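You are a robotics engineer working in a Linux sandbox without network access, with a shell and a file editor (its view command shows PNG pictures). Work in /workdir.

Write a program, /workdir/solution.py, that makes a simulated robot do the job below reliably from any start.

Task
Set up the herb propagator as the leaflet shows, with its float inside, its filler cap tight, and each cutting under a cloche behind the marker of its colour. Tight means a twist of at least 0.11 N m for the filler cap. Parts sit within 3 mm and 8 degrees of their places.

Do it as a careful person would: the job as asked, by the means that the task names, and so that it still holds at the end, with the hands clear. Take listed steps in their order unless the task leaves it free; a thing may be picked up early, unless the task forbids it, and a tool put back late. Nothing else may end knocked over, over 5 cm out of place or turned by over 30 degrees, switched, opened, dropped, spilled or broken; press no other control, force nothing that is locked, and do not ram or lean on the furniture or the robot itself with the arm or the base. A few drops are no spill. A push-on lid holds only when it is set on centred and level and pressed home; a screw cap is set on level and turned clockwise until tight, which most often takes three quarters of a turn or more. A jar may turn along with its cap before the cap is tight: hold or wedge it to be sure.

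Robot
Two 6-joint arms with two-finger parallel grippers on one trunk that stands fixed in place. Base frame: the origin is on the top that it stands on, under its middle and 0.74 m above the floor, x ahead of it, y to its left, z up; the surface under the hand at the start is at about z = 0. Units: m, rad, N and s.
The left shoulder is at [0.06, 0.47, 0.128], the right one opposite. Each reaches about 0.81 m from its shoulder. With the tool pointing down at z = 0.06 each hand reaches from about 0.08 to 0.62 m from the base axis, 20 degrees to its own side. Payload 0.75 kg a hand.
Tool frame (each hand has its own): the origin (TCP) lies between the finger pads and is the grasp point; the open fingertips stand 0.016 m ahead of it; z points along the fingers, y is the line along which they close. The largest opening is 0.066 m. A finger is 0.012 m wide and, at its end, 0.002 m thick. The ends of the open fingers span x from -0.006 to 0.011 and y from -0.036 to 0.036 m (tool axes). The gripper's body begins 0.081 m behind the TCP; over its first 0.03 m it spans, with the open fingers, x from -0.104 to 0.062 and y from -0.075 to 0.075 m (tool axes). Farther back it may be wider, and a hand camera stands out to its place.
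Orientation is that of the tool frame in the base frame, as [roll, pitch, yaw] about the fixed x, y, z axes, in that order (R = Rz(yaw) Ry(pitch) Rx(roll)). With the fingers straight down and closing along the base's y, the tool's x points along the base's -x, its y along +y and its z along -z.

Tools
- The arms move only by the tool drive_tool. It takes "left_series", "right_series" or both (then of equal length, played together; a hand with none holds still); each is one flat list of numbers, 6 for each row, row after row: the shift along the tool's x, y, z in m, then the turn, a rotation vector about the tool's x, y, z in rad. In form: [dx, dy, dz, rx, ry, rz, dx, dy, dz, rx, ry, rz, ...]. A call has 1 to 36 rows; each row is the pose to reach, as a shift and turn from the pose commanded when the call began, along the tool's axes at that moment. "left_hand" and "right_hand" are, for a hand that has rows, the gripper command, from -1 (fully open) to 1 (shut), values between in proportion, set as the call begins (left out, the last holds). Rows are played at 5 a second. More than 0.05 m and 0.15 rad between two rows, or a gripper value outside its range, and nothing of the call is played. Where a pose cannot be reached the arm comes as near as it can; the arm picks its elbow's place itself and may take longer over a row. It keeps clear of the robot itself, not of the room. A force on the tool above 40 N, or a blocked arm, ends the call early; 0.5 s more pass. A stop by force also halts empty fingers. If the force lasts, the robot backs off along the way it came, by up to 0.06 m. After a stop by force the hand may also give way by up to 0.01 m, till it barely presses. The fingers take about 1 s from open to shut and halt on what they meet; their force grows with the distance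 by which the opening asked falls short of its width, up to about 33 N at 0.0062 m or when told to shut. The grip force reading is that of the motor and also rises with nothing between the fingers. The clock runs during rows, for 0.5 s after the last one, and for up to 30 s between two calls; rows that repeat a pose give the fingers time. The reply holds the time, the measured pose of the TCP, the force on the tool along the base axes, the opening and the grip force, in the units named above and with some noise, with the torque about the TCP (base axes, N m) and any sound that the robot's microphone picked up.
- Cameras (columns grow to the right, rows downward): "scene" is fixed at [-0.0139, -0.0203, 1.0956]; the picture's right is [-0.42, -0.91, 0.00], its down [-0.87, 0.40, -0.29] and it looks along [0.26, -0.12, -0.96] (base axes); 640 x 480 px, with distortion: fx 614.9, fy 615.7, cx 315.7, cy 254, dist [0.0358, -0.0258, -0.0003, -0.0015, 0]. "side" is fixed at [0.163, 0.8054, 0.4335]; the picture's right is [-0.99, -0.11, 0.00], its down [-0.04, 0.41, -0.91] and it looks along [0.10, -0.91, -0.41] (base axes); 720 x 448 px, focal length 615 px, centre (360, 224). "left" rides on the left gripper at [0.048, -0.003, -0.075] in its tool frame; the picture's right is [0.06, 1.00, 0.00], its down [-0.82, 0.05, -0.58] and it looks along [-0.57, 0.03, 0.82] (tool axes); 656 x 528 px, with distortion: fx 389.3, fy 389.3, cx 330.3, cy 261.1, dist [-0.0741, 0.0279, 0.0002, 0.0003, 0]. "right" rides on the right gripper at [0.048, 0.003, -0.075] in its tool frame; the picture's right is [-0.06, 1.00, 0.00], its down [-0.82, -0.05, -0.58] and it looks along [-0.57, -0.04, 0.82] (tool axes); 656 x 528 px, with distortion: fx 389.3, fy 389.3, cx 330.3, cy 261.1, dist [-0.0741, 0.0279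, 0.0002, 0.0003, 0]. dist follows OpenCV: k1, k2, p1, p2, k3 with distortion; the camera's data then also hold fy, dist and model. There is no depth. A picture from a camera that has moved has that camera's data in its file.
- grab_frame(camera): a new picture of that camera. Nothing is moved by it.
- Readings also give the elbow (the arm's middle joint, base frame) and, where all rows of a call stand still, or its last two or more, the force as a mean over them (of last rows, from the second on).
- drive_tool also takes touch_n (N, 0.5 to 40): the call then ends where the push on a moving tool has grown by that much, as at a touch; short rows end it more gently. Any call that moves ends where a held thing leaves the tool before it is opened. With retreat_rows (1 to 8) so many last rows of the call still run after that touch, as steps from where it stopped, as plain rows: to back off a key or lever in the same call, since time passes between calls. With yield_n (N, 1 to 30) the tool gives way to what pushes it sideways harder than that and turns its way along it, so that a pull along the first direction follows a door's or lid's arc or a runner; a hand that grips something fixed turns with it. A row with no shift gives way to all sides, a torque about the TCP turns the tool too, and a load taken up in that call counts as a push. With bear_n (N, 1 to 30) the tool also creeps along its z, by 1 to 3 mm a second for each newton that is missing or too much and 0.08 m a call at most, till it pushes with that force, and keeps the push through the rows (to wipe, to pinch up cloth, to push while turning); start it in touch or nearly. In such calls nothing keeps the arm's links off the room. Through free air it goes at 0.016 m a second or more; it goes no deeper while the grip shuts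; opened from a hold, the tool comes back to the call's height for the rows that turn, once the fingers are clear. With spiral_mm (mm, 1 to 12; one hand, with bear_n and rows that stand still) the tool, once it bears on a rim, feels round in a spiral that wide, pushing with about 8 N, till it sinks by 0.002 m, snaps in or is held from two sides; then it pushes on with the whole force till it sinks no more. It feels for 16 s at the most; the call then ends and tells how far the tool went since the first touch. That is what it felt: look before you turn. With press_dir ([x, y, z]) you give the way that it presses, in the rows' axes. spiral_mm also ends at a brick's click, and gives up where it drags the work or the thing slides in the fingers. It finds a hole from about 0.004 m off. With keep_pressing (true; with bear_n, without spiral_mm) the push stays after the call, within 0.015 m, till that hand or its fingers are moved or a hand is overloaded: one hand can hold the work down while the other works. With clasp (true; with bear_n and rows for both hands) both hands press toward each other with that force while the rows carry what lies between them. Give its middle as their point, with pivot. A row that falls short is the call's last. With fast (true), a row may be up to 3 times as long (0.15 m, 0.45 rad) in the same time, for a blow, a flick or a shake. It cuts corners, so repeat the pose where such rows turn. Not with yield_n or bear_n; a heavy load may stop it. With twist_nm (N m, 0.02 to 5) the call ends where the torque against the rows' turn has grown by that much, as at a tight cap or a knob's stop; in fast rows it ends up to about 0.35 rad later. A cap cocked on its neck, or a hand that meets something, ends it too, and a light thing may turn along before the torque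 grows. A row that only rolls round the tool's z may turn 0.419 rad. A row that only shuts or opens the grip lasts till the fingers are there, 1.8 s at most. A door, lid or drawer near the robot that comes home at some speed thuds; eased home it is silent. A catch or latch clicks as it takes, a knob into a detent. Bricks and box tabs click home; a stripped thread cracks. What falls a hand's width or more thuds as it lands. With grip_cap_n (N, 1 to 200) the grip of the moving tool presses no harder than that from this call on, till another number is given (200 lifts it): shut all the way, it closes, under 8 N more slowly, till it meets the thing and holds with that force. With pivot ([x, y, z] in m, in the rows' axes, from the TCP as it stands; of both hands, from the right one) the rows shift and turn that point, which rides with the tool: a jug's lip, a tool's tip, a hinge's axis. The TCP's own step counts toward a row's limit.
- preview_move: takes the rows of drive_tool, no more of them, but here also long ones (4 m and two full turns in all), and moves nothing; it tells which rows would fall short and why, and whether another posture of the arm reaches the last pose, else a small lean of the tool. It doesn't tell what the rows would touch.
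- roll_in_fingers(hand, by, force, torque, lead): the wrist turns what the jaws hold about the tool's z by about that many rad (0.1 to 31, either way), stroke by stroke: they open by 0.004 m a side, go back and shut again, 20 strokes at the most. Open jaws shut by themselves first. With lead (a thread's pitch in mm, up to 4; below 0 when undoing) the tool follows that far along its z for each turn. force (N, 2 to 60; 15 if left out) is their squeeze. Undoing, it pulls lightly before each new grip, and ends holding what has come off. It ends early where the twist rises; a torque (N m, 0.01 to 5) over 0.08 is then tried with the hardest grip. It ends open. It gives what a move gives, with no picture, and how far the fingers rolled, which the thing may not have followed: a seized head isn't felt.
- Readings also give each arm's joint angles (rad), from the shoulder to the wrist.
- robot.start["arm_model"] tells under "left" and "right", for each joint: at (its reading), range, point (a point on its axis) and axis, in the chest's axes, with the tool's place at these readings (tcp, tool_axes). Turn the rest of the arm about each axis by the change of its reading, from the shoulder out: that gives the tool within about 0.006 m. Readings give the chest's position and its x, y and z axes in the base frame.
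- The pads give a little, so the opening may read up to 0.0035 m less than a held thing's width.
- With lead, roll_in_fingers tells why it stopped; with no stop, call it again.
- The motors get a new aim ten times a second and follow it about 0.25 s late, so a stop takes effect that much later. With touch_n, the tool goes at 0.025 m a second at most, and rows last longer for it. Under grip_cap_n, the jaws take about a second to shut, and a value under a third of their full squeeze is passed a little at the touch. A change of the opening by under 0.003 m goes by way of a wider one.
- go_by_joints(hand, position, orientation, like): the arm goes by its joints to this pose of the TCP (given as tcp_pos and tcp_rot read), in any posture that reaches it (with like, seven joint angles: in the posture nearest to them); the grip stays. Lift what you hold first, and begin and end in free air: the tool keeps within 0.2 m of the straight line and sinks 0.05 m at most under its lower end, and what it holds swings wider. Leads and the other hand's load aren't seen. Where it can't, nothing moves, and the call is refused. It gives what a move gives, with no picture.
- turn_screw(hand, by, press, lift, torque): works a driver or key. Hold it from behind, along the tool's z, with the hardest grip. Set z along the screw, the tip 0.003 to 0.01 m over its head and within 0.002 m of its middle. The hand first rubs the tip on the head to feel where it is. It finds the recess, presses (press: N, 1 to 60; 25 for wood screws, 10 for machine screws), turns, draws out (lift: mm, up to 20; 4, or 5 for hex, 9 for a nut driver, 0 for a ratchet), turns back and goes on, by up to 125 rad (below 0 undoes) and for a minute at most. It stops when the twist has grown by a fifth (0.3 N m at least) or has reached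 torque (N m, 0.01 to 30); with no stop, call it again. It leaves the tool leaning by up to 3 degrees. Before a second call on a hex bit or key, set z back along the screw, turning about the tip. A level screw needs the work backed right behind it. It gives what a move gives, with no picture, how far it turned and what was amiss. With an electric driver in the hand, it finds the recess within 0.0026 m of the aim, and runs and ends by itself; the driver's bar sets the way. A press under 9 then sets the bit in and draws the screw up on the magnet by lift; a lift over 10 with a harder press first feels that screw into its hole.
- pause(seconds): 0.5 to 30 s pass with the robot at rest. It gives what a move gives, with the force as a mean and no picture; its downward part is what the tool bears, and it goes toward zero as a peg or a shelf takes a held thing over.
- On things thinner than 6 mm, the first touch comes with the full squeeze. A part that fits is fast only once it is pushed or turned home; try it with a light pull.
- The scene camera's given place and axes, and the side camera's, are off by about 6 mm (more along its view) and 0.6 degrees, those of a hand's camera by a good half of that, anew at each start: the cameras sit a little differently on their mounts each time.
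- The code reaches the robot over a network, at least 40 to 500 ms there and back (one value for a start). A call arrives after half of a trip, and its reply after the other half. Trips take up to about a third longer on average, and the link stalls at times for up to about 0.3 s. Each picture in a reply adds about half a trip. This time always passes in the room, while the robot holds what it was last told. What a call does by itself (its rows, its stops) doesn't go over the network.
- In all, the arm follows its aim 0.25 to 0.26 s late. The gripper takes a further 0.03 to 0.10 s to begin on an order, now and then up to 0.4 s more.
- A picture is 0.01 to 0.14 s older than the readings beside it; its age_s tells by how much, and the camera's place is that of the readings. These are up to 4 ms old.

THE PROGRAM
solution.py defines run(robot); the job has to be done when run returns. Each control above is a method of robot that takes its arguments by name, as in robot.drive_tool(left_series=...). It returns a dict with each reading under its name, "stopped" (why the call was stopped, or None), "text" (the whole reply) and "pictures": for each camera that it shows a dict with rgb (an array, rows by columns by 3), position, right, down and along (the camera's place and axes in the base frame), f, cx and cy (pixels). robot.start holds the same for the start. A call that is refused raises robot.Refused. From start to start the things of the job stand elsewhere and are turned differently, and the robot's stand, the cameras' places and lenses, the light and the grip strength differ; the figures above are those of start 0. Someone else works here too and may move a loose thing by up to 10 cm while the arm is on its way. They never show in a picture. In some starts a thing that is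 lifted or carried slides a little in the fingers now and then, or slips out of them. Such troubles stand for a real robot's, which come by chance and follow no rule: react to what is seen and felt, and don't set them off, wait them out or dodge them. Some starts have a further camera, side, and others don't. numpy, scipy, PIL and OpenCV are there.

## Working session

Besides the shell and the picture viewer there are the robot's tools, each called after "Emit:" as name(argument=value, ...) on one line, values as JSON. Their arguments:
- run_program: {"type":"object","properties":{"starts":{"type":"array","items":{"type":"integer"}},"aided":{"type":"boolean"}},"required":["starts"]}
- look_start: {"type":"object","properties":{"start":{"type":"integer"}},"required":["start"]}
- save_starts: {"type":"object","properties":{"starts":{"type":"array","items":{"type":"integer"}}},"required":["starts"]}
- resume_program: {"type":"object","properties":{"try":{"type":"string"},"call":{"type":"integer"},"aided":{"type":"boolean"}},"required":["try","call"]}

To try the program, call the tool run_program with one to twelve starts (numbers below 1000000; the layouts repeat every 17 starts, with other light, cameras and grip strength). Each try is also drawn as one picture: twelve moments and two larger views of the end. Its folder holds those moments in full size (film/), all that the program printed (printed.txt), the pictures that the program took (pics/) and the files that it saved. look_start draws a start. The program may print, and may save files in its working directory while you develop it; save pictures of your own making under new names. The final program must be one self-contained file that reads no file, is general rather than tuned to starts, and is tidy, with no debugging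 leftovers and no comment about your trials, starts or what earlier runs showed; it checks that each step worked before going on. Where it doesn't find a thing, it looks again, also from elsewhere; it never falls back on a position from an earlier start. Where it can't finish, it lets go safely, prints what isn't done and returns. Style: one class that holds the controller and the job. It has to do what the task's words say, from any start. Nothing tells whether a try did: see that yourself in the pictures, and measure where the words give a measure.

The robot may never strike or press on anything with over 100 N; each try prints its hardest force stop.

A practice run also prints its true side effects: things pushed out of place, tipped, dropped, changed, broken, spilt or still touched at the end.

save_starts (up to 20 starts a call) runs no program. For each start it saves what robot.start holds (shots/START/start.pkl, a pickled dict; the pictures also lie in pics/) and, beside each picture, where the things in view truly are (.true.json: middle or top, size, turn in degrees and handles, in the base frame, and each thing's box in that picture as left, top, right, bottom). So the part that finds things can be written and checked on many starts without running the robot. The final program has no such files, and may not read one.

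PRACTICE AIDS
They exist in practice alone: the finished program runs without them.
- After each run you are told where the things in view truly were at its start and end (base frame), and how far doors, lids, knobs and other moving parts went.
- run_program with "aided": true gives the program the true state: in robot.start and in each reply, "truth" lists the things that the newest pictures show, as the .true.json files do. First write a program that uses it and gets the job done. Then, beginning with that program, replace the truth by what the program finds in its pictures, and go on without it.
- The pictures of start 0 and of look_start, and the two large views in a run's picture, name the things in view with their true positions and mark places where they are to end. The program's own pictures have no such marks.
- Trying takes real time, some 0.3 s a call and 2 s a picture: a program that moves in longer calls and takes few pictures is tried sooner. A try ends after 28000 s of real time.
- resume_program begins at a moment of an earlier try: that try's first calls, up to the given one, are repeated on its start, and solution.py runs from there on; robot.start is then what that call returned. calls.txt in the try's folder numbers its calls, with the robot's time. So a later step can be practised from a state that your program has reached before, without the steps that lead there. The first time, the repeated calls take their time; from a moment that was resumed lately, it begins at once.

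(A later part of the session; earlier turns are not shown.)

Emit:
run_program(starts=[1015,1016,1017,1018,1019,1020,1021,1022,1023,1024,1026,1031], aided=false)

```text
start 1015: the program ran to its end; ended at 1216 s after 883 calls; force stops 0; side effects: none; picture: runs/051_start1015/film.png
truly, at the start (base frame, m): stoneware trough middle [0.257, -0.004, 0.031], turned -91.0 degrees; level float middle [0.235, 0.365, 0.048], turned -90.0 degrees; pot deck middle [0.41, 0.28, 0.034], turned -90.0 degrees; net pot middle [0.139, -0.239, 0.021], turned -49.0 degrees; basil cutting middle [0.335, -0.37, 0.047], turned -91.0 degrees; basil marker middle [0.245, -0.29, 0.034], turned -90.0 degrees; cloche middle [0.265, 0.292, 0.051], turned -90.0 degrees; net pot middle [0.093, -0.327, 0.024], turned -14.0 degrees; sage cutting middle [0.335, -0.21, 0.047], turned -90.0 degrees; sage marker middle [0.245, -0.365, 0.034], turned -90.0 degrees; cloche middle [0.225, 0.2, 0.051], turned -90.0 degrees; net pot middle [0.436, 0.068, 0.024], turned 20.0 degrees; oregano cutting middle [0.369, -0.348, 0.026], turned 35.0 degrees; oregano marker middle [0.245, -0.215, 0.034], turned -90.0 degrees; cloche middle [0.313, 0.205, 0.051], turned -90.0 degrees; filler cap middle [0.295, 0.365, 0.016], turned -90.0 degrees
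truly, at the end (base frame, m): stoneware trough middle [0.258, -0.005, 0.031], turned -90.0 degrees; level float middle [0.227, -0.042, 0.046], turned -127.0 degrees; pot deck middle [0.259, -0.004, 0.072], turned -90.0 degrees; net pot middle [0.278, -0.079, 0.056], turned -61.0 degrees; basil cutting middle [0.279, 0.072, 0.091], turned -113.0 degrees; basil marker middle [0.221, 0.072, 0.094], turned -90.0 degrees; cloche middle [0.279, -0.077, 0.111], turned -98.0 degrees; net pot middle [0.277, -0.004, 0.056], turned -132.0 degrees; sage cutting middle [0.278, -0.004, 0.091], turned -62.0 degrees; sage marker middle [0.218, -0.004, 0.094], turned -90.0 degrees; cloche middle [0.278, 0.072, 0.111], turned -100.0 degrees; net pot middle [0.278, 0.071, 0.056], turned 72.0 degrees; oregano cutting middle [0.277, -0.079, 0.091], turned -107.0 degrees; oregano marker middle [0.218, -0.078, 0.094], turned -90.0 degrees; cloche middle [0.278, -0.003, 0.111], turned -109.0 degrees; filler cap middle [0.225, 0.034, 0.085], turned -17.0 degrees
Setback: the red cutting doesn't go into its place.
Setback: the red cutting doesn't go into its place.
The propagator is set up.

start 1016: the program ran to its end; ended at 1167 s after 843 calls; force stops 0; side effects: none; picture: runs/051_start1016/film.png
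truly, at the start (base frame, m): stoneware trough middle [0.217, 0.078, 0.031], turned 167.0 degrees; level float middle [0.235, 0.415, 0.048], turned -90.0 degrees; pot deck middle [0.41, 0.33, 0.034], turned -90.0 degrees; net pot middle [0.395, -0.415, 0.024], turned 101.0 degrees; basil cutting middle [0.335, -0.32, 0.047], turned -90.0 degrees; basil marker middle [0.245, -0.24, 0.034], turned -90.0 degrees; cloche middle [0.265, 0.342, 0.051], turned -90.0 degrees; net pot middle [0.441, -0.044, 0.021], turned -141.0 degrees; sage cutting middle [0.335, -0.16, 0.047], turned -90.0 degrees; sage marker middle [0.245, -0.315, 0.034], turned -90.0 degrees; cloche middle [0.225, 0.25, 0.051], turned -90.0 degrees; net pot middle [0.486, -0.418, 0.021], turned 15.0 degrees; oregano cutting middle [0.335, -0.239, 0.047], turned -90.0 degrees; oregano marker middle [0.245, -0.165, 0.034], turned -90.0 degrees; cloche middle [0.313, 0.255, 0.051], turned -90.0 degrees; filler cap middle [0.295, 0.415, 0.016], turned -90.0 degrees
truly, at the end (base frame, m): stoneware trough middle [0.217, 0.08, 0.031], turned 166.0 degrees; level float middle [0.188, 0.118, 0.046], turned -151.0 degrees; pot deck middle [0.217, 0.08, 0.072], turned 166.0 degrees; net pot middle [0.284, 0.044, 0.056], turned 162.0 degrees; basil cutting middle [0.285, 0.044, 0.091], turned -171.0 degrees; basil marker middle [0.299, 0.099, 0.094], turned 166.0 degrees; cloche middle [0.14, 0.081, 0.111], turned -138.0 degrees; net pot middle [0.139, 0.081, 0.056], turned 162.0 degrees; sage cutting middle [0.213, 0.062, 0.091], turned -6.0 degrees; sage marker middle [0.226, 0.12, 0.094], turned 166.0 degrees; cloche middle [0.285, 0.044, 0.111], turned -98.0 degrees; net pot middle [0.212, 0.062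, 0.056], turned 117.0 degrees; oregano cutting middle [0.139, 0.082, 0.091], turned -6.0 degrees; oregano marker middle [0.154, 0.138, 0.094], turned 165.0 degrees; cloche middle [0.211, 0.062, 0.111], turned -130.0 degrees; filler cap middle [0.262, 0.104, 0.085], turned -14.0 degrees
The propagator is set up.

start 1017: the program ran to its end; ended at 1740 s after 955 calls; force stops 0; side effects: none; picture: runs/051_start1017/film.png
truly, at the start (base frame, m): stoneware trough middle [0.181, 0.048, 0.031], turned 92.0 degrees; level float middle [0.22, 0.41, 0.048], turned -88.0 degrees; pot deck middle [0.397, 0.33, 0.034], turned -88.0 degrees; net pot middle [0.562, -0.326, 0.024], turned -71.0 degrees; basil cutting middle [0.326, -0.307, 0.047], turned -92.0 degrees; basil marker middle [0.24, -0.224, 0.034], turned -92.0 degrees; cloche middle [0.252, 0.338, 0.051], turned -88.0 degrees; net pot middle [0.115, -0.235, 0.024], turned 40.0 degrees; sage cutting middle [0.332, -0.148, 0.047], turned -92.0 degrees; sage marker middle [0.237, -0.299, 0.034], turned -92.0 degrees; cloche middle [0.214, 0.244, 0.051], turned -88.0 degrees; net pot middle [0.438, -0.256, 0.032], turned 163.0 degrees; oregano cutting middle [0.329, -0.227, 0.047], turned -92.0 degrees; oregano marker middle [0.242, -0.149, 0.034], turned -92.0 degrees; cloche middle [0.302, 0.252, 0.051], turned -88.0 degrees; filler cap middle [0.298, 0.403, 0.016], turned -11.0 degrees
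truly, at the end (base frame, m): stoneware trough middle [0.181, 0.047, 0.031], turned 91.0 degrees; level float middle [0.21, 0.086, 0.046], turned -141.0 degrees; pot deck middle [0.18, 0.046, 0.072], turned 91.0 degrees; net pot middle [0.159, 0.121, 0.056], turned -28.0 degrees; basil cutting middle [0.164, -0.03, 0.091], turned -41.0 degrees; basil marker middle [0.238, -0.224, 0.034], turned -92.0 degrees; cloche middle [0.162, 0.046, 0.111], turned -132.0 degrees; net pot middle [0.162, 0.045, 0.056], turned 93.0 degrees; sage cutting middle [0.161, 0.046, 0.091], turned -74.0 degrees; sage marker middle [0.272, -0.225, 0.024], turned -35.0 degrees; cloche middle [0.159, 0.12, 0.111], turned -104.0 degrees; net pot middle [0.164, -0.029, 0.056], turned 179.0 degrees; oregano cutting middle [0.158, 0.121, 0.091], turned -9.0 degrees; oregano marker middle [0.219, 0.123, 0.094], turned 91.0 degrees; cloche middle [0.163, -0.03, 0.111], turned -117.0 degrees; filler cap middle [0.215, 0.01, 0.085], turned 42.0 degrees
Setback: the deck doesn't go into its place.
Setback: the right arm's move was cut short (stopped in row 10 (right hand): the held thing left the tool).
Setback: no hand can bring the blue marker to its place.
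Setback: no hand can bring the blue marker to its place.
Setback: no hand can bring the blue marker to its place.
Setback: no hand can bring the blue marker to its place.
Setback: no hand can bring the blue marker to its place.
Setback: no hand can bring the blue marker to its place.
Setback: no hand can bring the blue marker to its place.
Setback: no hand can bring the blue marker to its place.
Setback: no hand can bring the blue marker to its place.
Setback: no hand can bring the blue marker to its place.
Setback: no hand can bring the blue marker to its place.
Setback: no hand can bring the blue marker to its place.
Setback: no hand can bring the blue marker to its place.
Setback: no hand can bring the blue marker to its place.
Setback: no hand can bring the blue marker to its place.
Setback: no hand can bring the blue marker to its place.
Setback: no hand can bring the blue marker to its place.
Setback: no hand can bring the blue marker to its place.
Setback: no hand can bring the blue marker to its place.
Setback: no hand can bring the blue marker to its place.
Setback: no hand can bring the blue marker to its place.
Setback: no hand can bring the blue marker to its place.
Setback: no hand can bring the blue marker to its place.
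Not done: put the red marker in, put the blue marker in, check it all over.

start 1018: the program ran to its end; ended at 1419 s after 994 calls; force stops 0; side effects: none; picture: runs/051_start1018/film.png
truly, at the start (base frame, m): stoneware trough middle [0.26, -0.007, 0.031], turned 117.0 degrees; level float middle [0.227, 0.368, 0.048], turned -91.0 degrees; pot deck middle [0.401, 0.281, 0.034], turned -91.0 degrees; net pot middle [0.117, -0.297, 0.024], turned 83.0 degrees; basil cutting middle [0.341, -0.463, 0.018], turned 135.0 degrees; basil marker middle [0.245, -0.29, 0.034], turned -90.0 degrees; cloche middle [0.256, 0.295, 0.051], turned -91.0 degrees; net pot middle [0.14, -0.189, 0.021], turned 100.0 degrees; sage cutting middle [0.335, -0.21, 0.047], turned -90.0 degrees; sage marker middle [0.245, -0.365, 0.034], turned -90.0 degrees; cloche middle [0.215, 0.203, 0.051], turned -91.0 degrees; net pot middle [0.506, -0.312, 0.024], turned -52.0 degrees; oregano cutting middle [0.335, -0.289, 0.047], turned -90.0 degrees; oregano marker middle [0.245, -0.215, 0.034], turned -90.0 degrees; cloche middle [0.303, 0.207, 0.051], turned -91.0 degrees; filler cap middle [0.287, 0.368, 0.016], turned -91.0 degrees
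truly, at the end (base frame, m): stoneware trough middle [0.26, -0.007, 0.031], turned 117.0 degrees; level float middle [0.269, 0.04, 0.046], turned -124.0 degrees; pot deck middle [0.26, -0.006, 0.072], turned 117.0 degrees; net pot middle [0.278, -0.081, 0.056], turned 68.0 degrees; basil cutting middle [0.278, -0.081, 0.091], turned -13.0 degrees; basil marker middle [0.33, -0.054, 0.094], turned 117.0 degrees; cloche middle [0.277, -0.081, 0.111], turned -142.0 degrees; net pot middle [0.21, 0.052, 0.056], turned -53.0 degrees; sage cutting middle [0.244, -0.014, 0.091], turned -77.0 degrees; sage marker middle [0.294, 0.012, 0.094], turned 117.0 degrees; cloche middle [0.209, 0.052, 0.111], turned -121.0 degrees; net pot middle [0.244, -0.014, 0.056], turned 83.0 degrees; oregano cutting middle [0.21, 0.052, 0.091], turned 173.0 degrees; oregano marker middle [0.26, 0.079, 0.094], turned 117.0 degrees; cloche middle [0.243, -0.015, 0.111], turned -112.0 degrees; filler cap middle [0.308, -0.024, 0.085], turned -8.0 degrees
Setback: the cloche doesn't sit right.
Setback: the fingers met something on their way to the yellow marker.
Setback: the yellow marker has swung in the fingers.
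Setback: the red marker isn't where it was.
The propagator is set up.

start 1019: the program ran to its end; ended at 1095 s after 896 calls; force stops 0; side effects: none; picture: runs/051_start1019/film.png
truly, at the start (base frame, m): stoneware trough middle [0.265, 0.021, 0.031], turned -165.0 degrees; level float middle [0.231, 0.411, 0.048], turned -91.0 degrees; pot deck middle [0.404, 0.322, 0.034], turned -91.0 degrees; net pot middle [0.448, -0.156, 0.032], turned 97.0 degrees; basil cutting middle [0.335, -0.32, 0.047], turned -90.0 degrees; basil marker middle [0.245, -0.24, 0.034], turned -90.0 degrees; cloche middle [0.259, 0.337, 0.051], turned -91.0 degrees; net pot middle [0.142, -0.287, 0.021], turned -94.0 degrees; sage cutting middle [0.335, -0.16, 0.047], turned -90.0 degrees; sage marker middle [0.245, -0.315, 0.034], turned -90.0 degrees; cloche middle [0.217, 0.246, 0.051], turned -91.0 degrees; net pot middle [0.534, -0.238, 0.021], turned 46.0 degrees; oregano cutting middle [0.335, -0.24, 0.047], turned -90.0 degrees; oregano marker middle [0.245, -0.165, 0.034], turned -90.0 degrees; cloche middle [0.306, 0.249, 0.051], turned -91.0 degrees; filler cap middle [0.291, 0.409, 0.016], turned -91.0 degrees
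truly, at the end (base frame, m): stoneware trough middle [0.266, 0.019, 0.031], turned -166.0 degrees; level float middle [0.223, 0.039, 0.046], turned -148.0 degrees; pot deck middle [0.267, 0.019, 0.072], turned -166.0 degrees; net pot middle [0.345, 0.019, 0.056], turned -165.0 degrees; basil cutting middle [0.345, 0.018, 0.091], turned -44.0 degrees; basil marker middle [0.329, 0.078, 0.094], turned -166.0 degrees; cloche middle [0.198, -0.018, 0.111], turned -137.0 degrees; net pot middle [0.272, 0.001, 0.056], turned 161.0 degrees; sage cutting middle [0.271, 0.0, 0.091], turned -71.0 degrees; sage marker middle [0.257, 0.058, 0.094], turned -166.0 degrees; cloche middle [0.344, 0.02, 0.111], turned -99.0 degrees; net pot middle [0.198, -0.018, 0.056], turned 7.0 degrees; oregano cutting middle [0.199, -0.018, 0.091], turned -74.0 degrees; oregano marker middle [0.185, 0.04, 0.094], turned -166.0 degrees; cloche middle [0.273, 0.001, 0.111], turned -113.0 degrees; filler cap middle [0.295, 0.061, 0.085], turned 3.0 degrees
Setback: the pot isn't where it was.
The propagator is set up.

start 1020: the program ran to its end; ended at 1244 s after 914 calls; force stops 0; side effects: none; picture: runs/051_start1020/film.png
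truly, at the start (base frame, m): stoneware trough middle [0.263, -0.031, 0.031], turned 24.0 degrees; level float middle [0.231, 0.315, 0.048], turned -89.0 degrees; pot deck middle [0.408, 0.234, 0.034], turned -89.0 degrees; net pot middle [0.137, -0.251, 0.021], turned -92.0 degrees; basil cutting middle [0.335, -0.42, 0.047], turned -90.0 degrees; basil marker middle [0.245, -0.34, 0.034], turned -90.0 degrees; cloche middle [0.263, 0.243, 0.051], turned -89.0 degrees; net pot middle [0.463, -0.318, 0.032], turned 117.0 degrees; sage cutting middle [0.335, -0.26, 0.047], turned -90.0 degrees; sage marker middle [0.245, -0.415, 0.034], turned -90.0 degrees; cloche middle [0.225, 0.15, 0.051], turned -89.0 degrees; net pot middle [0.215, -0.514, 0.021], turned -4.0 degrees; oregano cutting middle [0.279, -0.3, 0.026], turned 57.0 degrees; oregano marker middle [0.245, -0.265, 0.034], turned -90.0 degrees; cloche middle [0.313, 0.157, 0.051], turned -89.0 degrees; filler cap middle [0.291, 0.317, 0.016], turned -89.0 degrees
truly, at the end (base frame, m): stoneware trough middle [0.263, -0.03, 0.031], turned 25.0 degrees; level float middle [0.31, -0.042, 0.046], turned -113.0 degrees; pot deck middle [0.263, -0.03, 0.072], turned 25.0 degrees; net pot middle [0.255, -0.013, 0.056], turned 76.0 degrees; basil cutting middle [0.188, -0.043, 0.091], turned -93.0 degrees; basil marker middle [0.212, -0.097, 0.094], turned 25.0 degrees; cloche middle [0.257, -0.012, 0.111], turned -109.0 degrees; net pot middle [0.187, -0.043, 0.056], turned -141.0 degrees; sage cutting middle [0.256, -0.013, 0.091], turned -68.0 degrees; sage marker middle [0.28, -0.066, 0.094], turned 25.0 degrees; cloche middle [0.188, -0.044, 0.111], turned -109.0 degrees; net pot middle [0.324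, 0.019, 0.056], turned -166.0 degrees; oregano cutting middle [0.324, 0.019, 0.091], turned -29.0 degrees; oregano marker middle [0.349, -0.034, 0.094], turned 25.0 degrees; cloche middle [0.323, 0.018, 0.111], turned -105.0 degrees; filler cap middle [0.244, -0.077, 0.085], turned -17.0 degrees
Setback: the right arm's move was cut short (stopped in row 11 (right hand): the held thing left the tool).
The propagator is set up.

start 1021: the program ran to its end; ended at 1249 s after 880 calls; force stops 0; side effects: none; picture: runs/051_start1021/film.png
truly, at the start (base frame, m): stoneware trough middle [0.205, -0.01, 0.031], turned 10.0 degrees; level float middle [0.162, 0.342, 0.048], turned -86.0 degrees; pot deck middle [0.342, 0.268, 0.034], turned -86.0 degrees; net pot middle [0.51, -0.354, 0.024], turned -78.0 degrees; basil cutting middle [0.263, -0.347, 0.047], turned -96.0 degrees; basil marker middle [0.182, -0.258, 0.034], turned -96.0 degrees; cloche middle [0.197, 0.271, 0.051], turned -86.0 degrees; net pot middle [0.224, -0.467, 0.024], turned -137.0 degrees; sage cutting middle [0.28, -0.188, 0.047], turned -96.0 degrees; sage marker middle [0.174, -0.333, 0.034], turned -96.0 degrees; cloche middle [0.163, 0.176, 0.051], turned -86.0 degrees; net pot middle [0.418, -0.479, 0.024], turned -137.0 degrees; oregano cutting middle [0.271, -0.268, 0.047], turned -96.0 degrees; oregano marker middle [0.19, -0.184, 0.034], turned -96.0 degrees; cloche middle [0.25, 0.187, 0.051], turned -86.0 degrees; filler cap middle [0.222, 0.345, 0.016], turned -86.0 degrees
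truly, at the end (base frame, m): stoneware trough middle [0.205, -0.011, 0.031], turned 10.0 degrees; level float middle [0.247, -0.034, 0.046], turned -119.0 degrees; pot deck middle [0.206, -0.011, 0.072], turned 10.0 degrees; net pot middle [0.275, 0.022, 0.056], turned 69.0 degrees; basil cutting middle [0.128, -0.006, 0.091], turned -90.0 degrees; basil marker middle [0.139, -0.063, 0.094], turned 11.0 degrees; cloche middle [0.201, 0.007, 0.111], turned -112.0 degrees; net pot middle [0.203, 0.008, 0.056], turned -83.0 degrees; sage cutting middle [0.203, 0.007, 0.091], turned -79.0 degrees; sage marker middle [0.213, -0.05, 0.094], turned 10.0 degrees; cloche middle [0.275, 0.022, 0.111], turned -78.0 degrees; net pot middle [0.129, -0.006, 0.056], turned -41.0 degrees; oregano cutting middle [0.275, 0.022, 0.091], turned 39.0 degrees; oregano marker middle [0.286, -0.035, 0.094], turned 10.0 degrees; cloche middle [0.128, -0.006, 0.111], turned -109.0 degrees; filler cap middle [0.175, -0.051, 0.085], turned -8.0 degrees
The propagator is set up.

start 1022: the program ran to its end; ended at 1220 s after 846 calls; force stops 0; side effects: none; picture: runs/051_start1022/film.png
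truly, at the start (base frame, m): stoneware trough middle [0.293, 0.148, 0.031], turned -10.0 degrees; level float middle [0.235, 0.466, 0.048], turned -90.0 degrees; pot deck middle [0.43, 0.469, 0.029], turned 91.0 degrees; net pot middle [0.1, -0.154, 0.024], turned 139.0 degrees; basil cutting middle [0.327, -0.254, 0.047], turned -92.0 degrees; basil marker middle [0.24, -0.171, 0.034], turned -92.0 degrees; cloche middle [0.265, 0.394, 0.051], turned -90.0 degrees; net pot middle [0.549, -0.243, 0.024], turned 22.0 degrees; sage cutting middle [0.332, -0.095, 0.047], turned -92.0 degrees; sage marker middle [0.237, -0.246, 0.034], turned -92.0 degrees; cloche middle [0.226, 0.301, 0.051], turned -90.0 degrees; net pot middle [0.144, -0.05, 0.021], turned -132.0 degrees; oregano cutting middle [0.31, -0.18, 0.047], turned -68.0 degrees; oregano marker middle [0.242, -0.096, 0.034], turned -92.0 degrees; cloche middle [0.314, 0.307, 0.051], turned -90.0 degrees; filler cap middle [0.295, 0.467, 0.016], turned -90.0 degrees
truly, at the end (base frame, m): stoneware trough middle [0.294, 0.148, 0.031], turned -10.0 degrees; level float middle [0.326, 0.112, 0.046], turned -136.0 degrees; pot deck middle [0.294, 0.147, 0.072], turned -10.0 degrees; net pot middle [0.223, 0.177, 0.056], turned 167.0 degrees; basil cutting middle [0.224, 0.176, 0.091], turned 153.0 degrees; basil marker middle [0.213, 0.118, 0.094], turned -10.0 degrees; cloche middle [0.224, 0.178, 0.111], turned -135.0 degrees; net pot middle [0.298, 0.167, 0.056], turned 24.0 degrees; sage cutting middle [0.298, 0.166, 0.091], turned -85.0 degrees; sage marker middle [0.287, 0.106, 0.094], turned -10.0 degrees; cloche middle [0.297, 0.166, 0.111], turned -94.0 degrees; net pot middle [0.372, 0.153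, 0.056], turned -101.0 degrees; oregano cutting middle [0.371, 0.154, 0.091], turned -108.0 degrees; oregano marker middle [0.36, 0.094, 0.094], turned -10.0 degrees; cloche middle [0.371, 0.153, 0.111], turned -107.0 degrees; filler cap middle [0.251, 0.119, 0.085], turned -13.0 degrees
The propagator is set up.

start 1023: the program ran to its end; ended at 1442 s after 907 calls; force stops 0; side effects: none; picture: runs/051_start1023/film.png
truly, at the start (base frame, m): stoneware trough middle [0.332, -0.051, 0.031], turned -93.0 degrees; level float middle [0.222, 0.317, 0.048], turned -90.0 degrees; pot deck middle [0.4, 0.353, 0.027], turned -77.0 degrees; net pot middle [0.529, -0.396, 0.024], turned -123.0 degrees; basil cutting middle [0.308, -0.415, 0.047], turned -90.0 degrees; basil marker middle [0.218, -0.335, 0.034], turned -90.0 degrees; cloche middle [0.252, 0.245, 0.051], turned -90.0 degrees; net pot middle [0.192, -0.112, 0.024], turned 124.0 degrees; sage cutting middle [0.308, -0.255, 0.047], turned -90.0 degrees; sage marker middle [0.218, -0.41, 0.034], turned -90.0 degrees; cloche middle [0.212, 0.152, 0.051], turned -90.0 degrees; net pot middle [0.427, -0.527, 0.021], turned -5.0 degrees; oregano cutting middle [0.308, -0.335, 0.047], turned -90.0 degrees; oregano marker middle [0.218, -0.26, 0.034], turned -90.0 degrees; cloche middle [0.3, 0.158, 0.051], turned -90.0 degrees; filler cap middle [0.282, 0.318, 0.016], turned -90.0 degrees
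truly, at the end (base frame, m): stoneware trough middle [0.333, -0.053, 0.031], turned -92.0 degrees; level float middle [0.301, -0.09, 0.046], turned -112.0 degrees; pot deck middle [0.333, -0.054, 0.072], turned -93.0 degrees; net pot middle [0.354, 0.02, 0.056], turned -93.0 degrees; basil cutting middle [0.355, 0.021, 0.091], turned -148.0 degrees; basil marker middle [0.298, 0.024, 0.094], turned -93.0 degrees; cloche middle [0.349, -0.129, 0.111], turned -67.0 degrees; net pot middle [0.353, -0.055, 0.056], turned 174.0 degrees; sage cutting middle [0.353, -0.055, 0.091], turned -12.0 degrees; sage marker middle [0.293, -0.052, 0.094], turned -93.0 degrees; cloche middle [0.352, -0.054, 0.111], turned -117.0 degrees; net pot middle [0.348, -0.129, 0.056], turned -176.0 degrees; oregano cutting middle [0.348, -0.128, 0.091], turned -90.0 degrees; oregano marker middle [0.289, -0.126, 0.094], turned -93.0 degrees; cloche middle [0.356, 0.02, 0.111], turned -88.0 degrees; filler cap middle [0.3, -0.015, 0.085], turned -3.0 degrees
Setback: the blue cutting doesn't go into its place.
Setback: the blue marker isn't where it was.
Setback: the blue marker isn't where it was.
Setback: the blue marker isn't where it was.
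The propagator is set up.

start 1024: the program ran to its end; ended at 1295 s after 859 calls; force stops 0; side effects: none; picture: runs/051_start1024/film.png
truly, at the start (base frame, m): stoneware trough middle [0.257, -0.008, 0.031], turned 176.0 degrees; pot deck middle [0.352, 0.283, 0.034], turned -90.0 degrees; net pot middle [0.412, -0.28, 0.032], turned 119.0 degrees; basil cutting middle [0.285, -0.37, 0.047], turned -90.0 degrees; basil marker middle [0.195, -0.29, 0.034], turned -90.0 degrees; cloche middle [0.207, 0.294, 0.051], turned -90.0 degrees; net pot middle [0.058, -0.303, 0.024], turned 90.0 degrees; sage cutting middle [0.285, -0.21, 0.047], turned -90.0 degrees; sage marker middle [0.195, -0.365, 0.034], turned -90.0 degrees; cloche middle [0.167, 0.202, 0.051], turned -90.0 degrees; net pot middle [0.32, -0.136, 0.024], turned 100.0 degrees; oregano cutting middle [0.3, -0.299, 0.047], turned 14.0 degrees; oregano marker middle [0.195, -0.215, 0.034], turned -90.0 degrees; cloche middle [0.255, 0.207, 0.051], turned -90.0 degrees; filler cap middle [0.236, 0.367, 0.016], turned -90.0 degrees; herb propagator leaflet middle [0.556, 0.09, 0.133], turned -91.0 degrees
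truly, at the end (base frame, m): stoneware trough middle [0.258, -0.008, 0.031], turned 176.0 degrees; level float middle [0.223, 0.024, 0.046], turned -128.0 degrees; pot deck middle [0.258, -0.008, 0.072], turned 176.0 degrees; net pot middle [0.331, -0.033, 0.056], turned 166.0 degrees; basil cutting middle [0.33, -0.032, 0.091], turned -56.0 degrees; basil marker middle [0.336, 0.026, 0.094], turned 176.0 degrees; cloche middle [0.255, -0.028, 0.111], turned -103.0 degrees; net pot middle [0.255, -0.028, 0.056], turned 45.0 degrees; sage cutting middle [0.255, -0.027, 0.091], turned -91.0 degrees; sage marker middle [0.26, 0.03, 0.094], turned 176.0 degrees; cloche middle [0.332, -0.033, 0.111], turned -90.0 degrees; net pot middle [0.181, -0.022, 0.056], turned 85.0 degrees; oregano cutting middle [0.181, -0.021, 0.091], turned 49.0 degrees; oregano marker middle [0.186, 0.037, 0.094], turned 175.0 degrees; cloche middle [0.181, -0.022, 0.111], turned -107.0 degrees; filler cap middle [0.298, 0.023, 0.085], turned -5.0 degrees
The propagator is set up.

start 1026: the program ran to its end; ended at 1495 s after 964 calls; force stops 0; side effects: none; picture: runs/051_start1026/film.png
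truly, at the start (base frame, m): stoneware trough middle [0.261, 0.05, 0.031], turned 112.0 degrees; level float middle [0.221, 0.418, 0.048], turned -89.0 degrees; pot deck middle [0.398, 0.335, 0.034], turned -89.0 degrees; net pot middle [0.2, -0.439, 0.024], turned 113.0 degrees; basil cutting middle [0.335, -0.32, 0.047], turned -90.0 degrees; basil marker middle [0.245, -0.24, 0.034], turned -90.0 degrees; cloche middle [0.253, 0.345, 0.051], turned -89.0 degrees; net pot middle [0.549, -0.253, 0.024], turned -29.0 degrees; sage cutting middle [0.335, -0.16, 0.047], turned -90.0 degrees; sage marker middle [0.245, -0.315, 0.034], turned -90.0 degrees; cloche middle [0.214, 0.252, 0.051], turned -89.0 degrees; net pot middle [0.42, -0.231, 0.032], turned -150.0 degrees; oregano cutting middle [0.335, -0.24, 0.047], turned -90.0 degrees; oregano marker middle [0.245, -0.165, 0.034], turned -90.0 degrees; cloche middle [0.302, 0.259, 0.051], turned -89.0 degrees; filler cap middle [0.281, 0.418, 0.016], turned -89.0 degrees
truly, at the end (base frame, m): stoneware trough middle [0.261, 0.05, 0.031], turned 112.0 degrees; level float middle [0.275, 0.096, 0.046], turned -133.0 degrees; pot deck middle [0.261, 0.05, 0.072], turned 112.0 degrees; net pot middle [0.214, 0.113, 0.056], turned 34.0 degrees; basil cutting middle [0.271, -0.026, 0.091], turned -49.0 degrees; basil marker middle [0.324, -0.004, 0.094], turned 112.0 degrees; cloche middle [0.214, 0.114, 0.111], turned -126.0 degrees; net pot middle [0.242, 0.043, 0.056], turned -64.0 degrees; sage cutting middle [0.242, 0.043, 0.091], turned 168.0 degrees; sage marker middle [0.298, 0.066, 0.094], turned 112.0 degrees; cloche middle [0.272, -0.027, 0.111], turned -99.0 degrees; net pot middle [0.271, -0.026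, 0.056], turned -126.0 degrees; oregano cutting middle [0.215, 0.113, 0.091], turned -60.0 degrees; oregano marker middle [0.269, 0.134, 0.094], turned 112.0 degrees; cloche middle [0.243, 0.043, 0.111], turned -120.0 degrees; filler cap middle [0.306, 0.029, 0.085], turned -12.0 degrees
Setback: the right arm would fall short.
Setback: the yellow marker doesn't go into its place.
Setback: the yellow marker has swung in the fingers.
The propagator is set up.

start 1031: the program ran to its end; ended at 1807 s after 1097 calls; force stops 0; side effects: none; picture: runs/051_start1031/film.png
truly, at the start (base frame, m): stoneware trough middle [0.32, 0.04, 0.031], turned -84.0 degrees; level float middle [0.173, 0.414, 0.048], turned -86.0 degrees; pot deck middle [0.353, 0.34, 0.034], turned -86.0 degrees; net pot middle [0.094, -0.244, 0.021], turned 96.0 degrees; basil cutting middle [0.285, -0.32, 0.047], turned -90.0 degrees; basil marker middle [0.195, -0.24, 0.034], turned -90.0 degrees; cloche middle [0.189, 0.337, 0.051], turned 8.0 degrees; net pot middle [0.145, -0.036, 0.024], turned 139.0 degrees; sage cutting middle [0.285, -0.16, 0.047], turned -90.0 degrees; sage marker middle [0.195, -0.315, 0.034], turned -90.0 degrees; cloche middle [0.173, 0.248, 0.051], turned -86.0 degrees; net pot middle [0.277, -0.429, 0.021], turned -34.0 degrees; oregano cutting middle [0.285, -0.239, 0.047], turned -90.0 degrees; oregano marker middle [0.195, -0.165, 0.034], turned -90.0 degrees; cloche middle [0.261, 0.259, 0.051], turned -86.0 degrees; filler cap middle [0.233, 0.417, 0.016], turned -86.0 degrees
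truly, at the end (base frame, m): stoneware trough middle [0.321, 0.04, 0.031], turned -84.0 degrees; level float middle [0.295, -0.002, 0.046], turned 77.0 degrees; pot deck middle [0.32, 0.039, 0.072], turned -84.0 degrees; net pot middle [0.34, 0.042, 0.056], turned 79.0 degrees; basil cutting middle [0.332, 0.115, 0.091], turned 20.0 degrees; basil marker middle [0.272, 0.109, 0.094], turned -84.0 degrees; cloche middle [0.34, 0.041, 0.111], turned -5.0 degrees; net pot middle [0.331, 0.115, 0.056], turned -42.0 degrees; sage cutting middle [0.34, 0.041, 0.091], turned -146.0 degrees; sage marker middle [0.28, 0.036, 0.094], turned -84.0 degrees; cloche middle [0.332, 0.116, 0.111], turned -77.0 degrees; net pot middle [0.346, -0.034, 0.056], turned -167.0 degrees; oregano cutting middle [0.345, -0.033, 0.091], turned -67.0 degrees; oregano marker middle [0.288, -0.039, 0.094], turned -84.0 degrees; cloche middle [0.345, -0.034, 0.111], turned -134.0 degrees; filler cap middle [0.282, 0.073, 0.085], turned -176.0 degrees
Setback: the left arm would fall short.
Setback: the left arm would fall short.
Setback: the pot isn't where it was.
Setback: the cloche doesn't sit right.
Setback: the cloche doesn't sit right.
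Setback: the cloche doesn't sit right.
The propagator is set up.
```

View /workdir/runs/051_start1017/film.png

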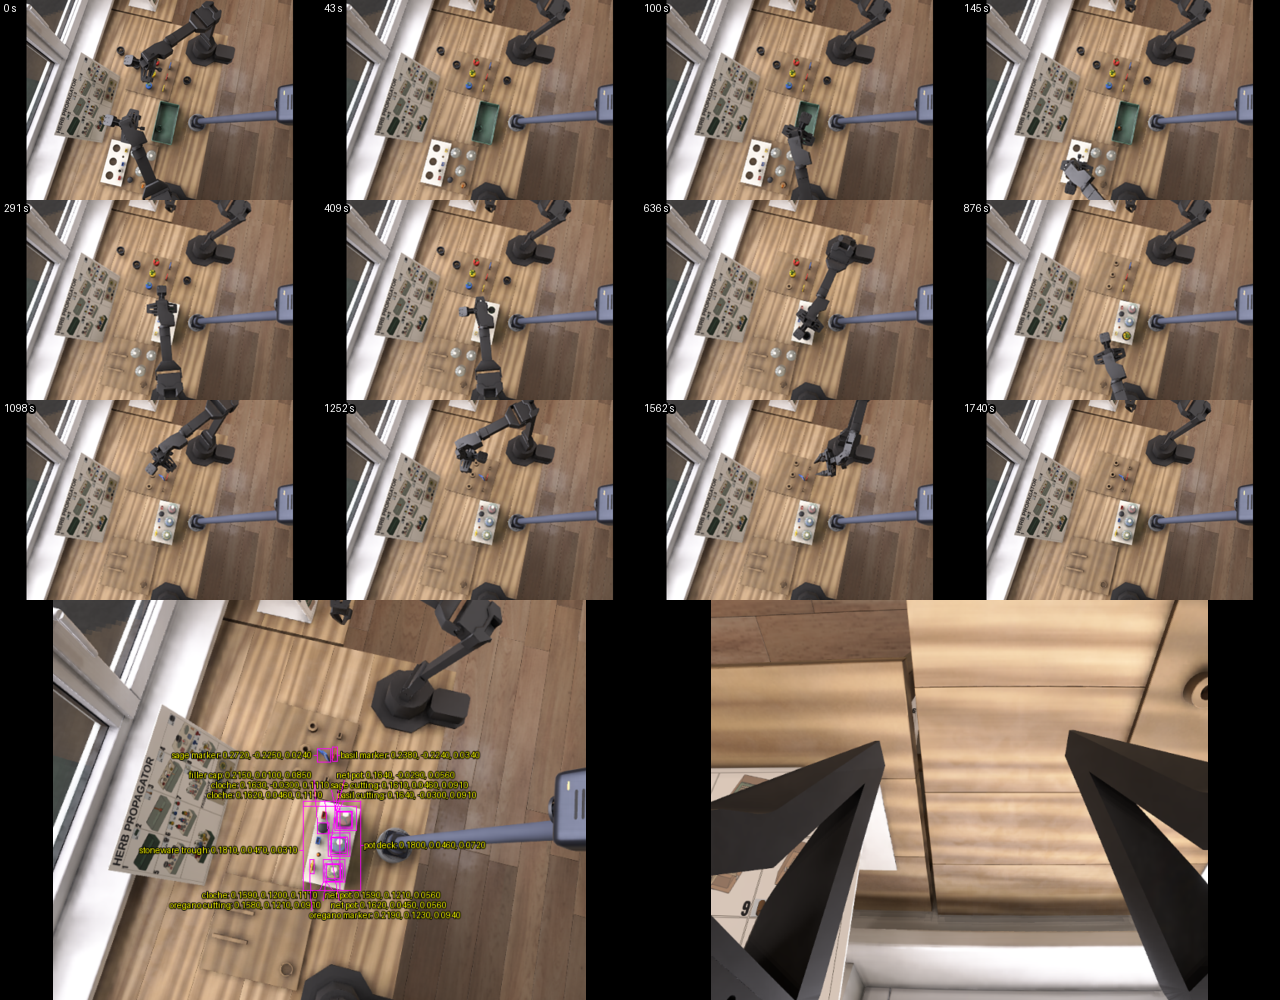

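```bash
cd /workdir && ls runs/051_start1017 | head; grep -n "left the tool" runs/051_start1017/calls.txt | head; tail -n 130 runs/051_start1017/calls.txt | cut -c1-110 | head -70; cat dev/raw.py
```

```text
calls.txt
film
film.png
pics
printed.txt
solution.py
826 1047.7 s go_by_joints
827 1048.5 s go_by_joints
828 1054.8 s drive_tool
829 1060.6 s drive_tool
830 1060.7 s preview_move
831 1060.8 s grab_frame
832 1062.1 s drive_tool
833 1062.9 s drive_tool
834 1063.7 s drive_tool
835 1063.7 s grab_frame
836 1064.6 s drive_tool
837 1065.4 s drive_tool
838 1066.2 s drive_tool
839 1067.2 s drive_tool
840 1067.9 s drive_tool
841 1069.3 s drive_tool
842 1070.1 s drive_tool
843 1070.9 s drive_tool
844 1071.7 s drive_tool
845 1072.4 s drive_tool
846 1073.3 s drive_tool
847 1073.3 s grab_frame
848 1076.5 s drive_tool
849 1077.2 s go_by_joints
850 1078.0 s go_by_joints
851 1078.8 s go_by_joints
852 1079.6 s go_by_joints
853 1081.0 s drive_tool
854 1081.1 s grab_frame
855 1086.7 s drive_tool
856 1086.9 s grab_frame
857 1098.2 s drive_tool
858 1098.3 s grab_frame
859 1104.8 s drive_tool
860 1104.9 s grab_frame
861 1110.1 s drive_tool
862 1110.1 s grab_frame
863 1132.0 s go_by_joints
864 1132.8 s go_by_joints
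865 1135.9 s drive_tool
866 1136.0 s grab_frame
867 1155.8 s go_by_joints
868 1156.7 s go_by_joints
869 1160.6 s drive_tool
870 1160.7 s grab_frame
871 1179.0 s go_by_joints
872 1179.8 s go_by_joints
873 1187.2 s drive_tool
874 1187.3 s grab_frame
875 1203.5 s go_by_joints
876 1204.3 s go_by_joints
877 1208.7 s drive_tool
878 1208.8 s grab_frame
879 1228.3 s go_by_joints
880 1229.1 s go_by_joints
881 1232.8 s drive_tool
882 1232.8 s grab_frame
883 1251.8 s go_by_joints
884 1252.6 s go_by_joints
885 1260.6 s drive_tool
886 1261.8 s drive_tool
887 1261.8 s grab_frame
888 1286.7 s go_by_joints
889 1287.5 s go_by_joints
890 1290.7 s drive_tool
891 1290.8 s grab_frame
892 1314.9 s go_by_joints
893 1315.7 s go_by_joints
894 1319.7 s drive_tool
895 1319.7 s grab_frame
"""raw.py run from to [cols] -- montage of a run's picture files."""
from PIL import Image,ImageDraw
import glob,sys
num=lambda f:int(f.split('/')[-1].split('_')[0])
fs=sorted([f for f in glob.glob(f'/workdir/runs/{sys.argv[1]}/pics/*.png') if int(sys.argv[2])<=num(f)<=int(sys.argv[3])],key=num)
n=int(sys.argv[4]) if len(sys.argv)>4 else 6; W=1380//n; H=W*528//656
im=Image.new('RGB',(n*W,(len(fs)+n-1)//n*H))
for i,f in enumerate(fs):
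    im.paste(Image.open(f).resize((W,H)),(i%n*W,i//n*H)); ImageDraw.Draw(im).text((i%n*W+3,i//n*H+3),str(num(f)),fill='red')
im.save('/workdir/tmp/m.png')
```

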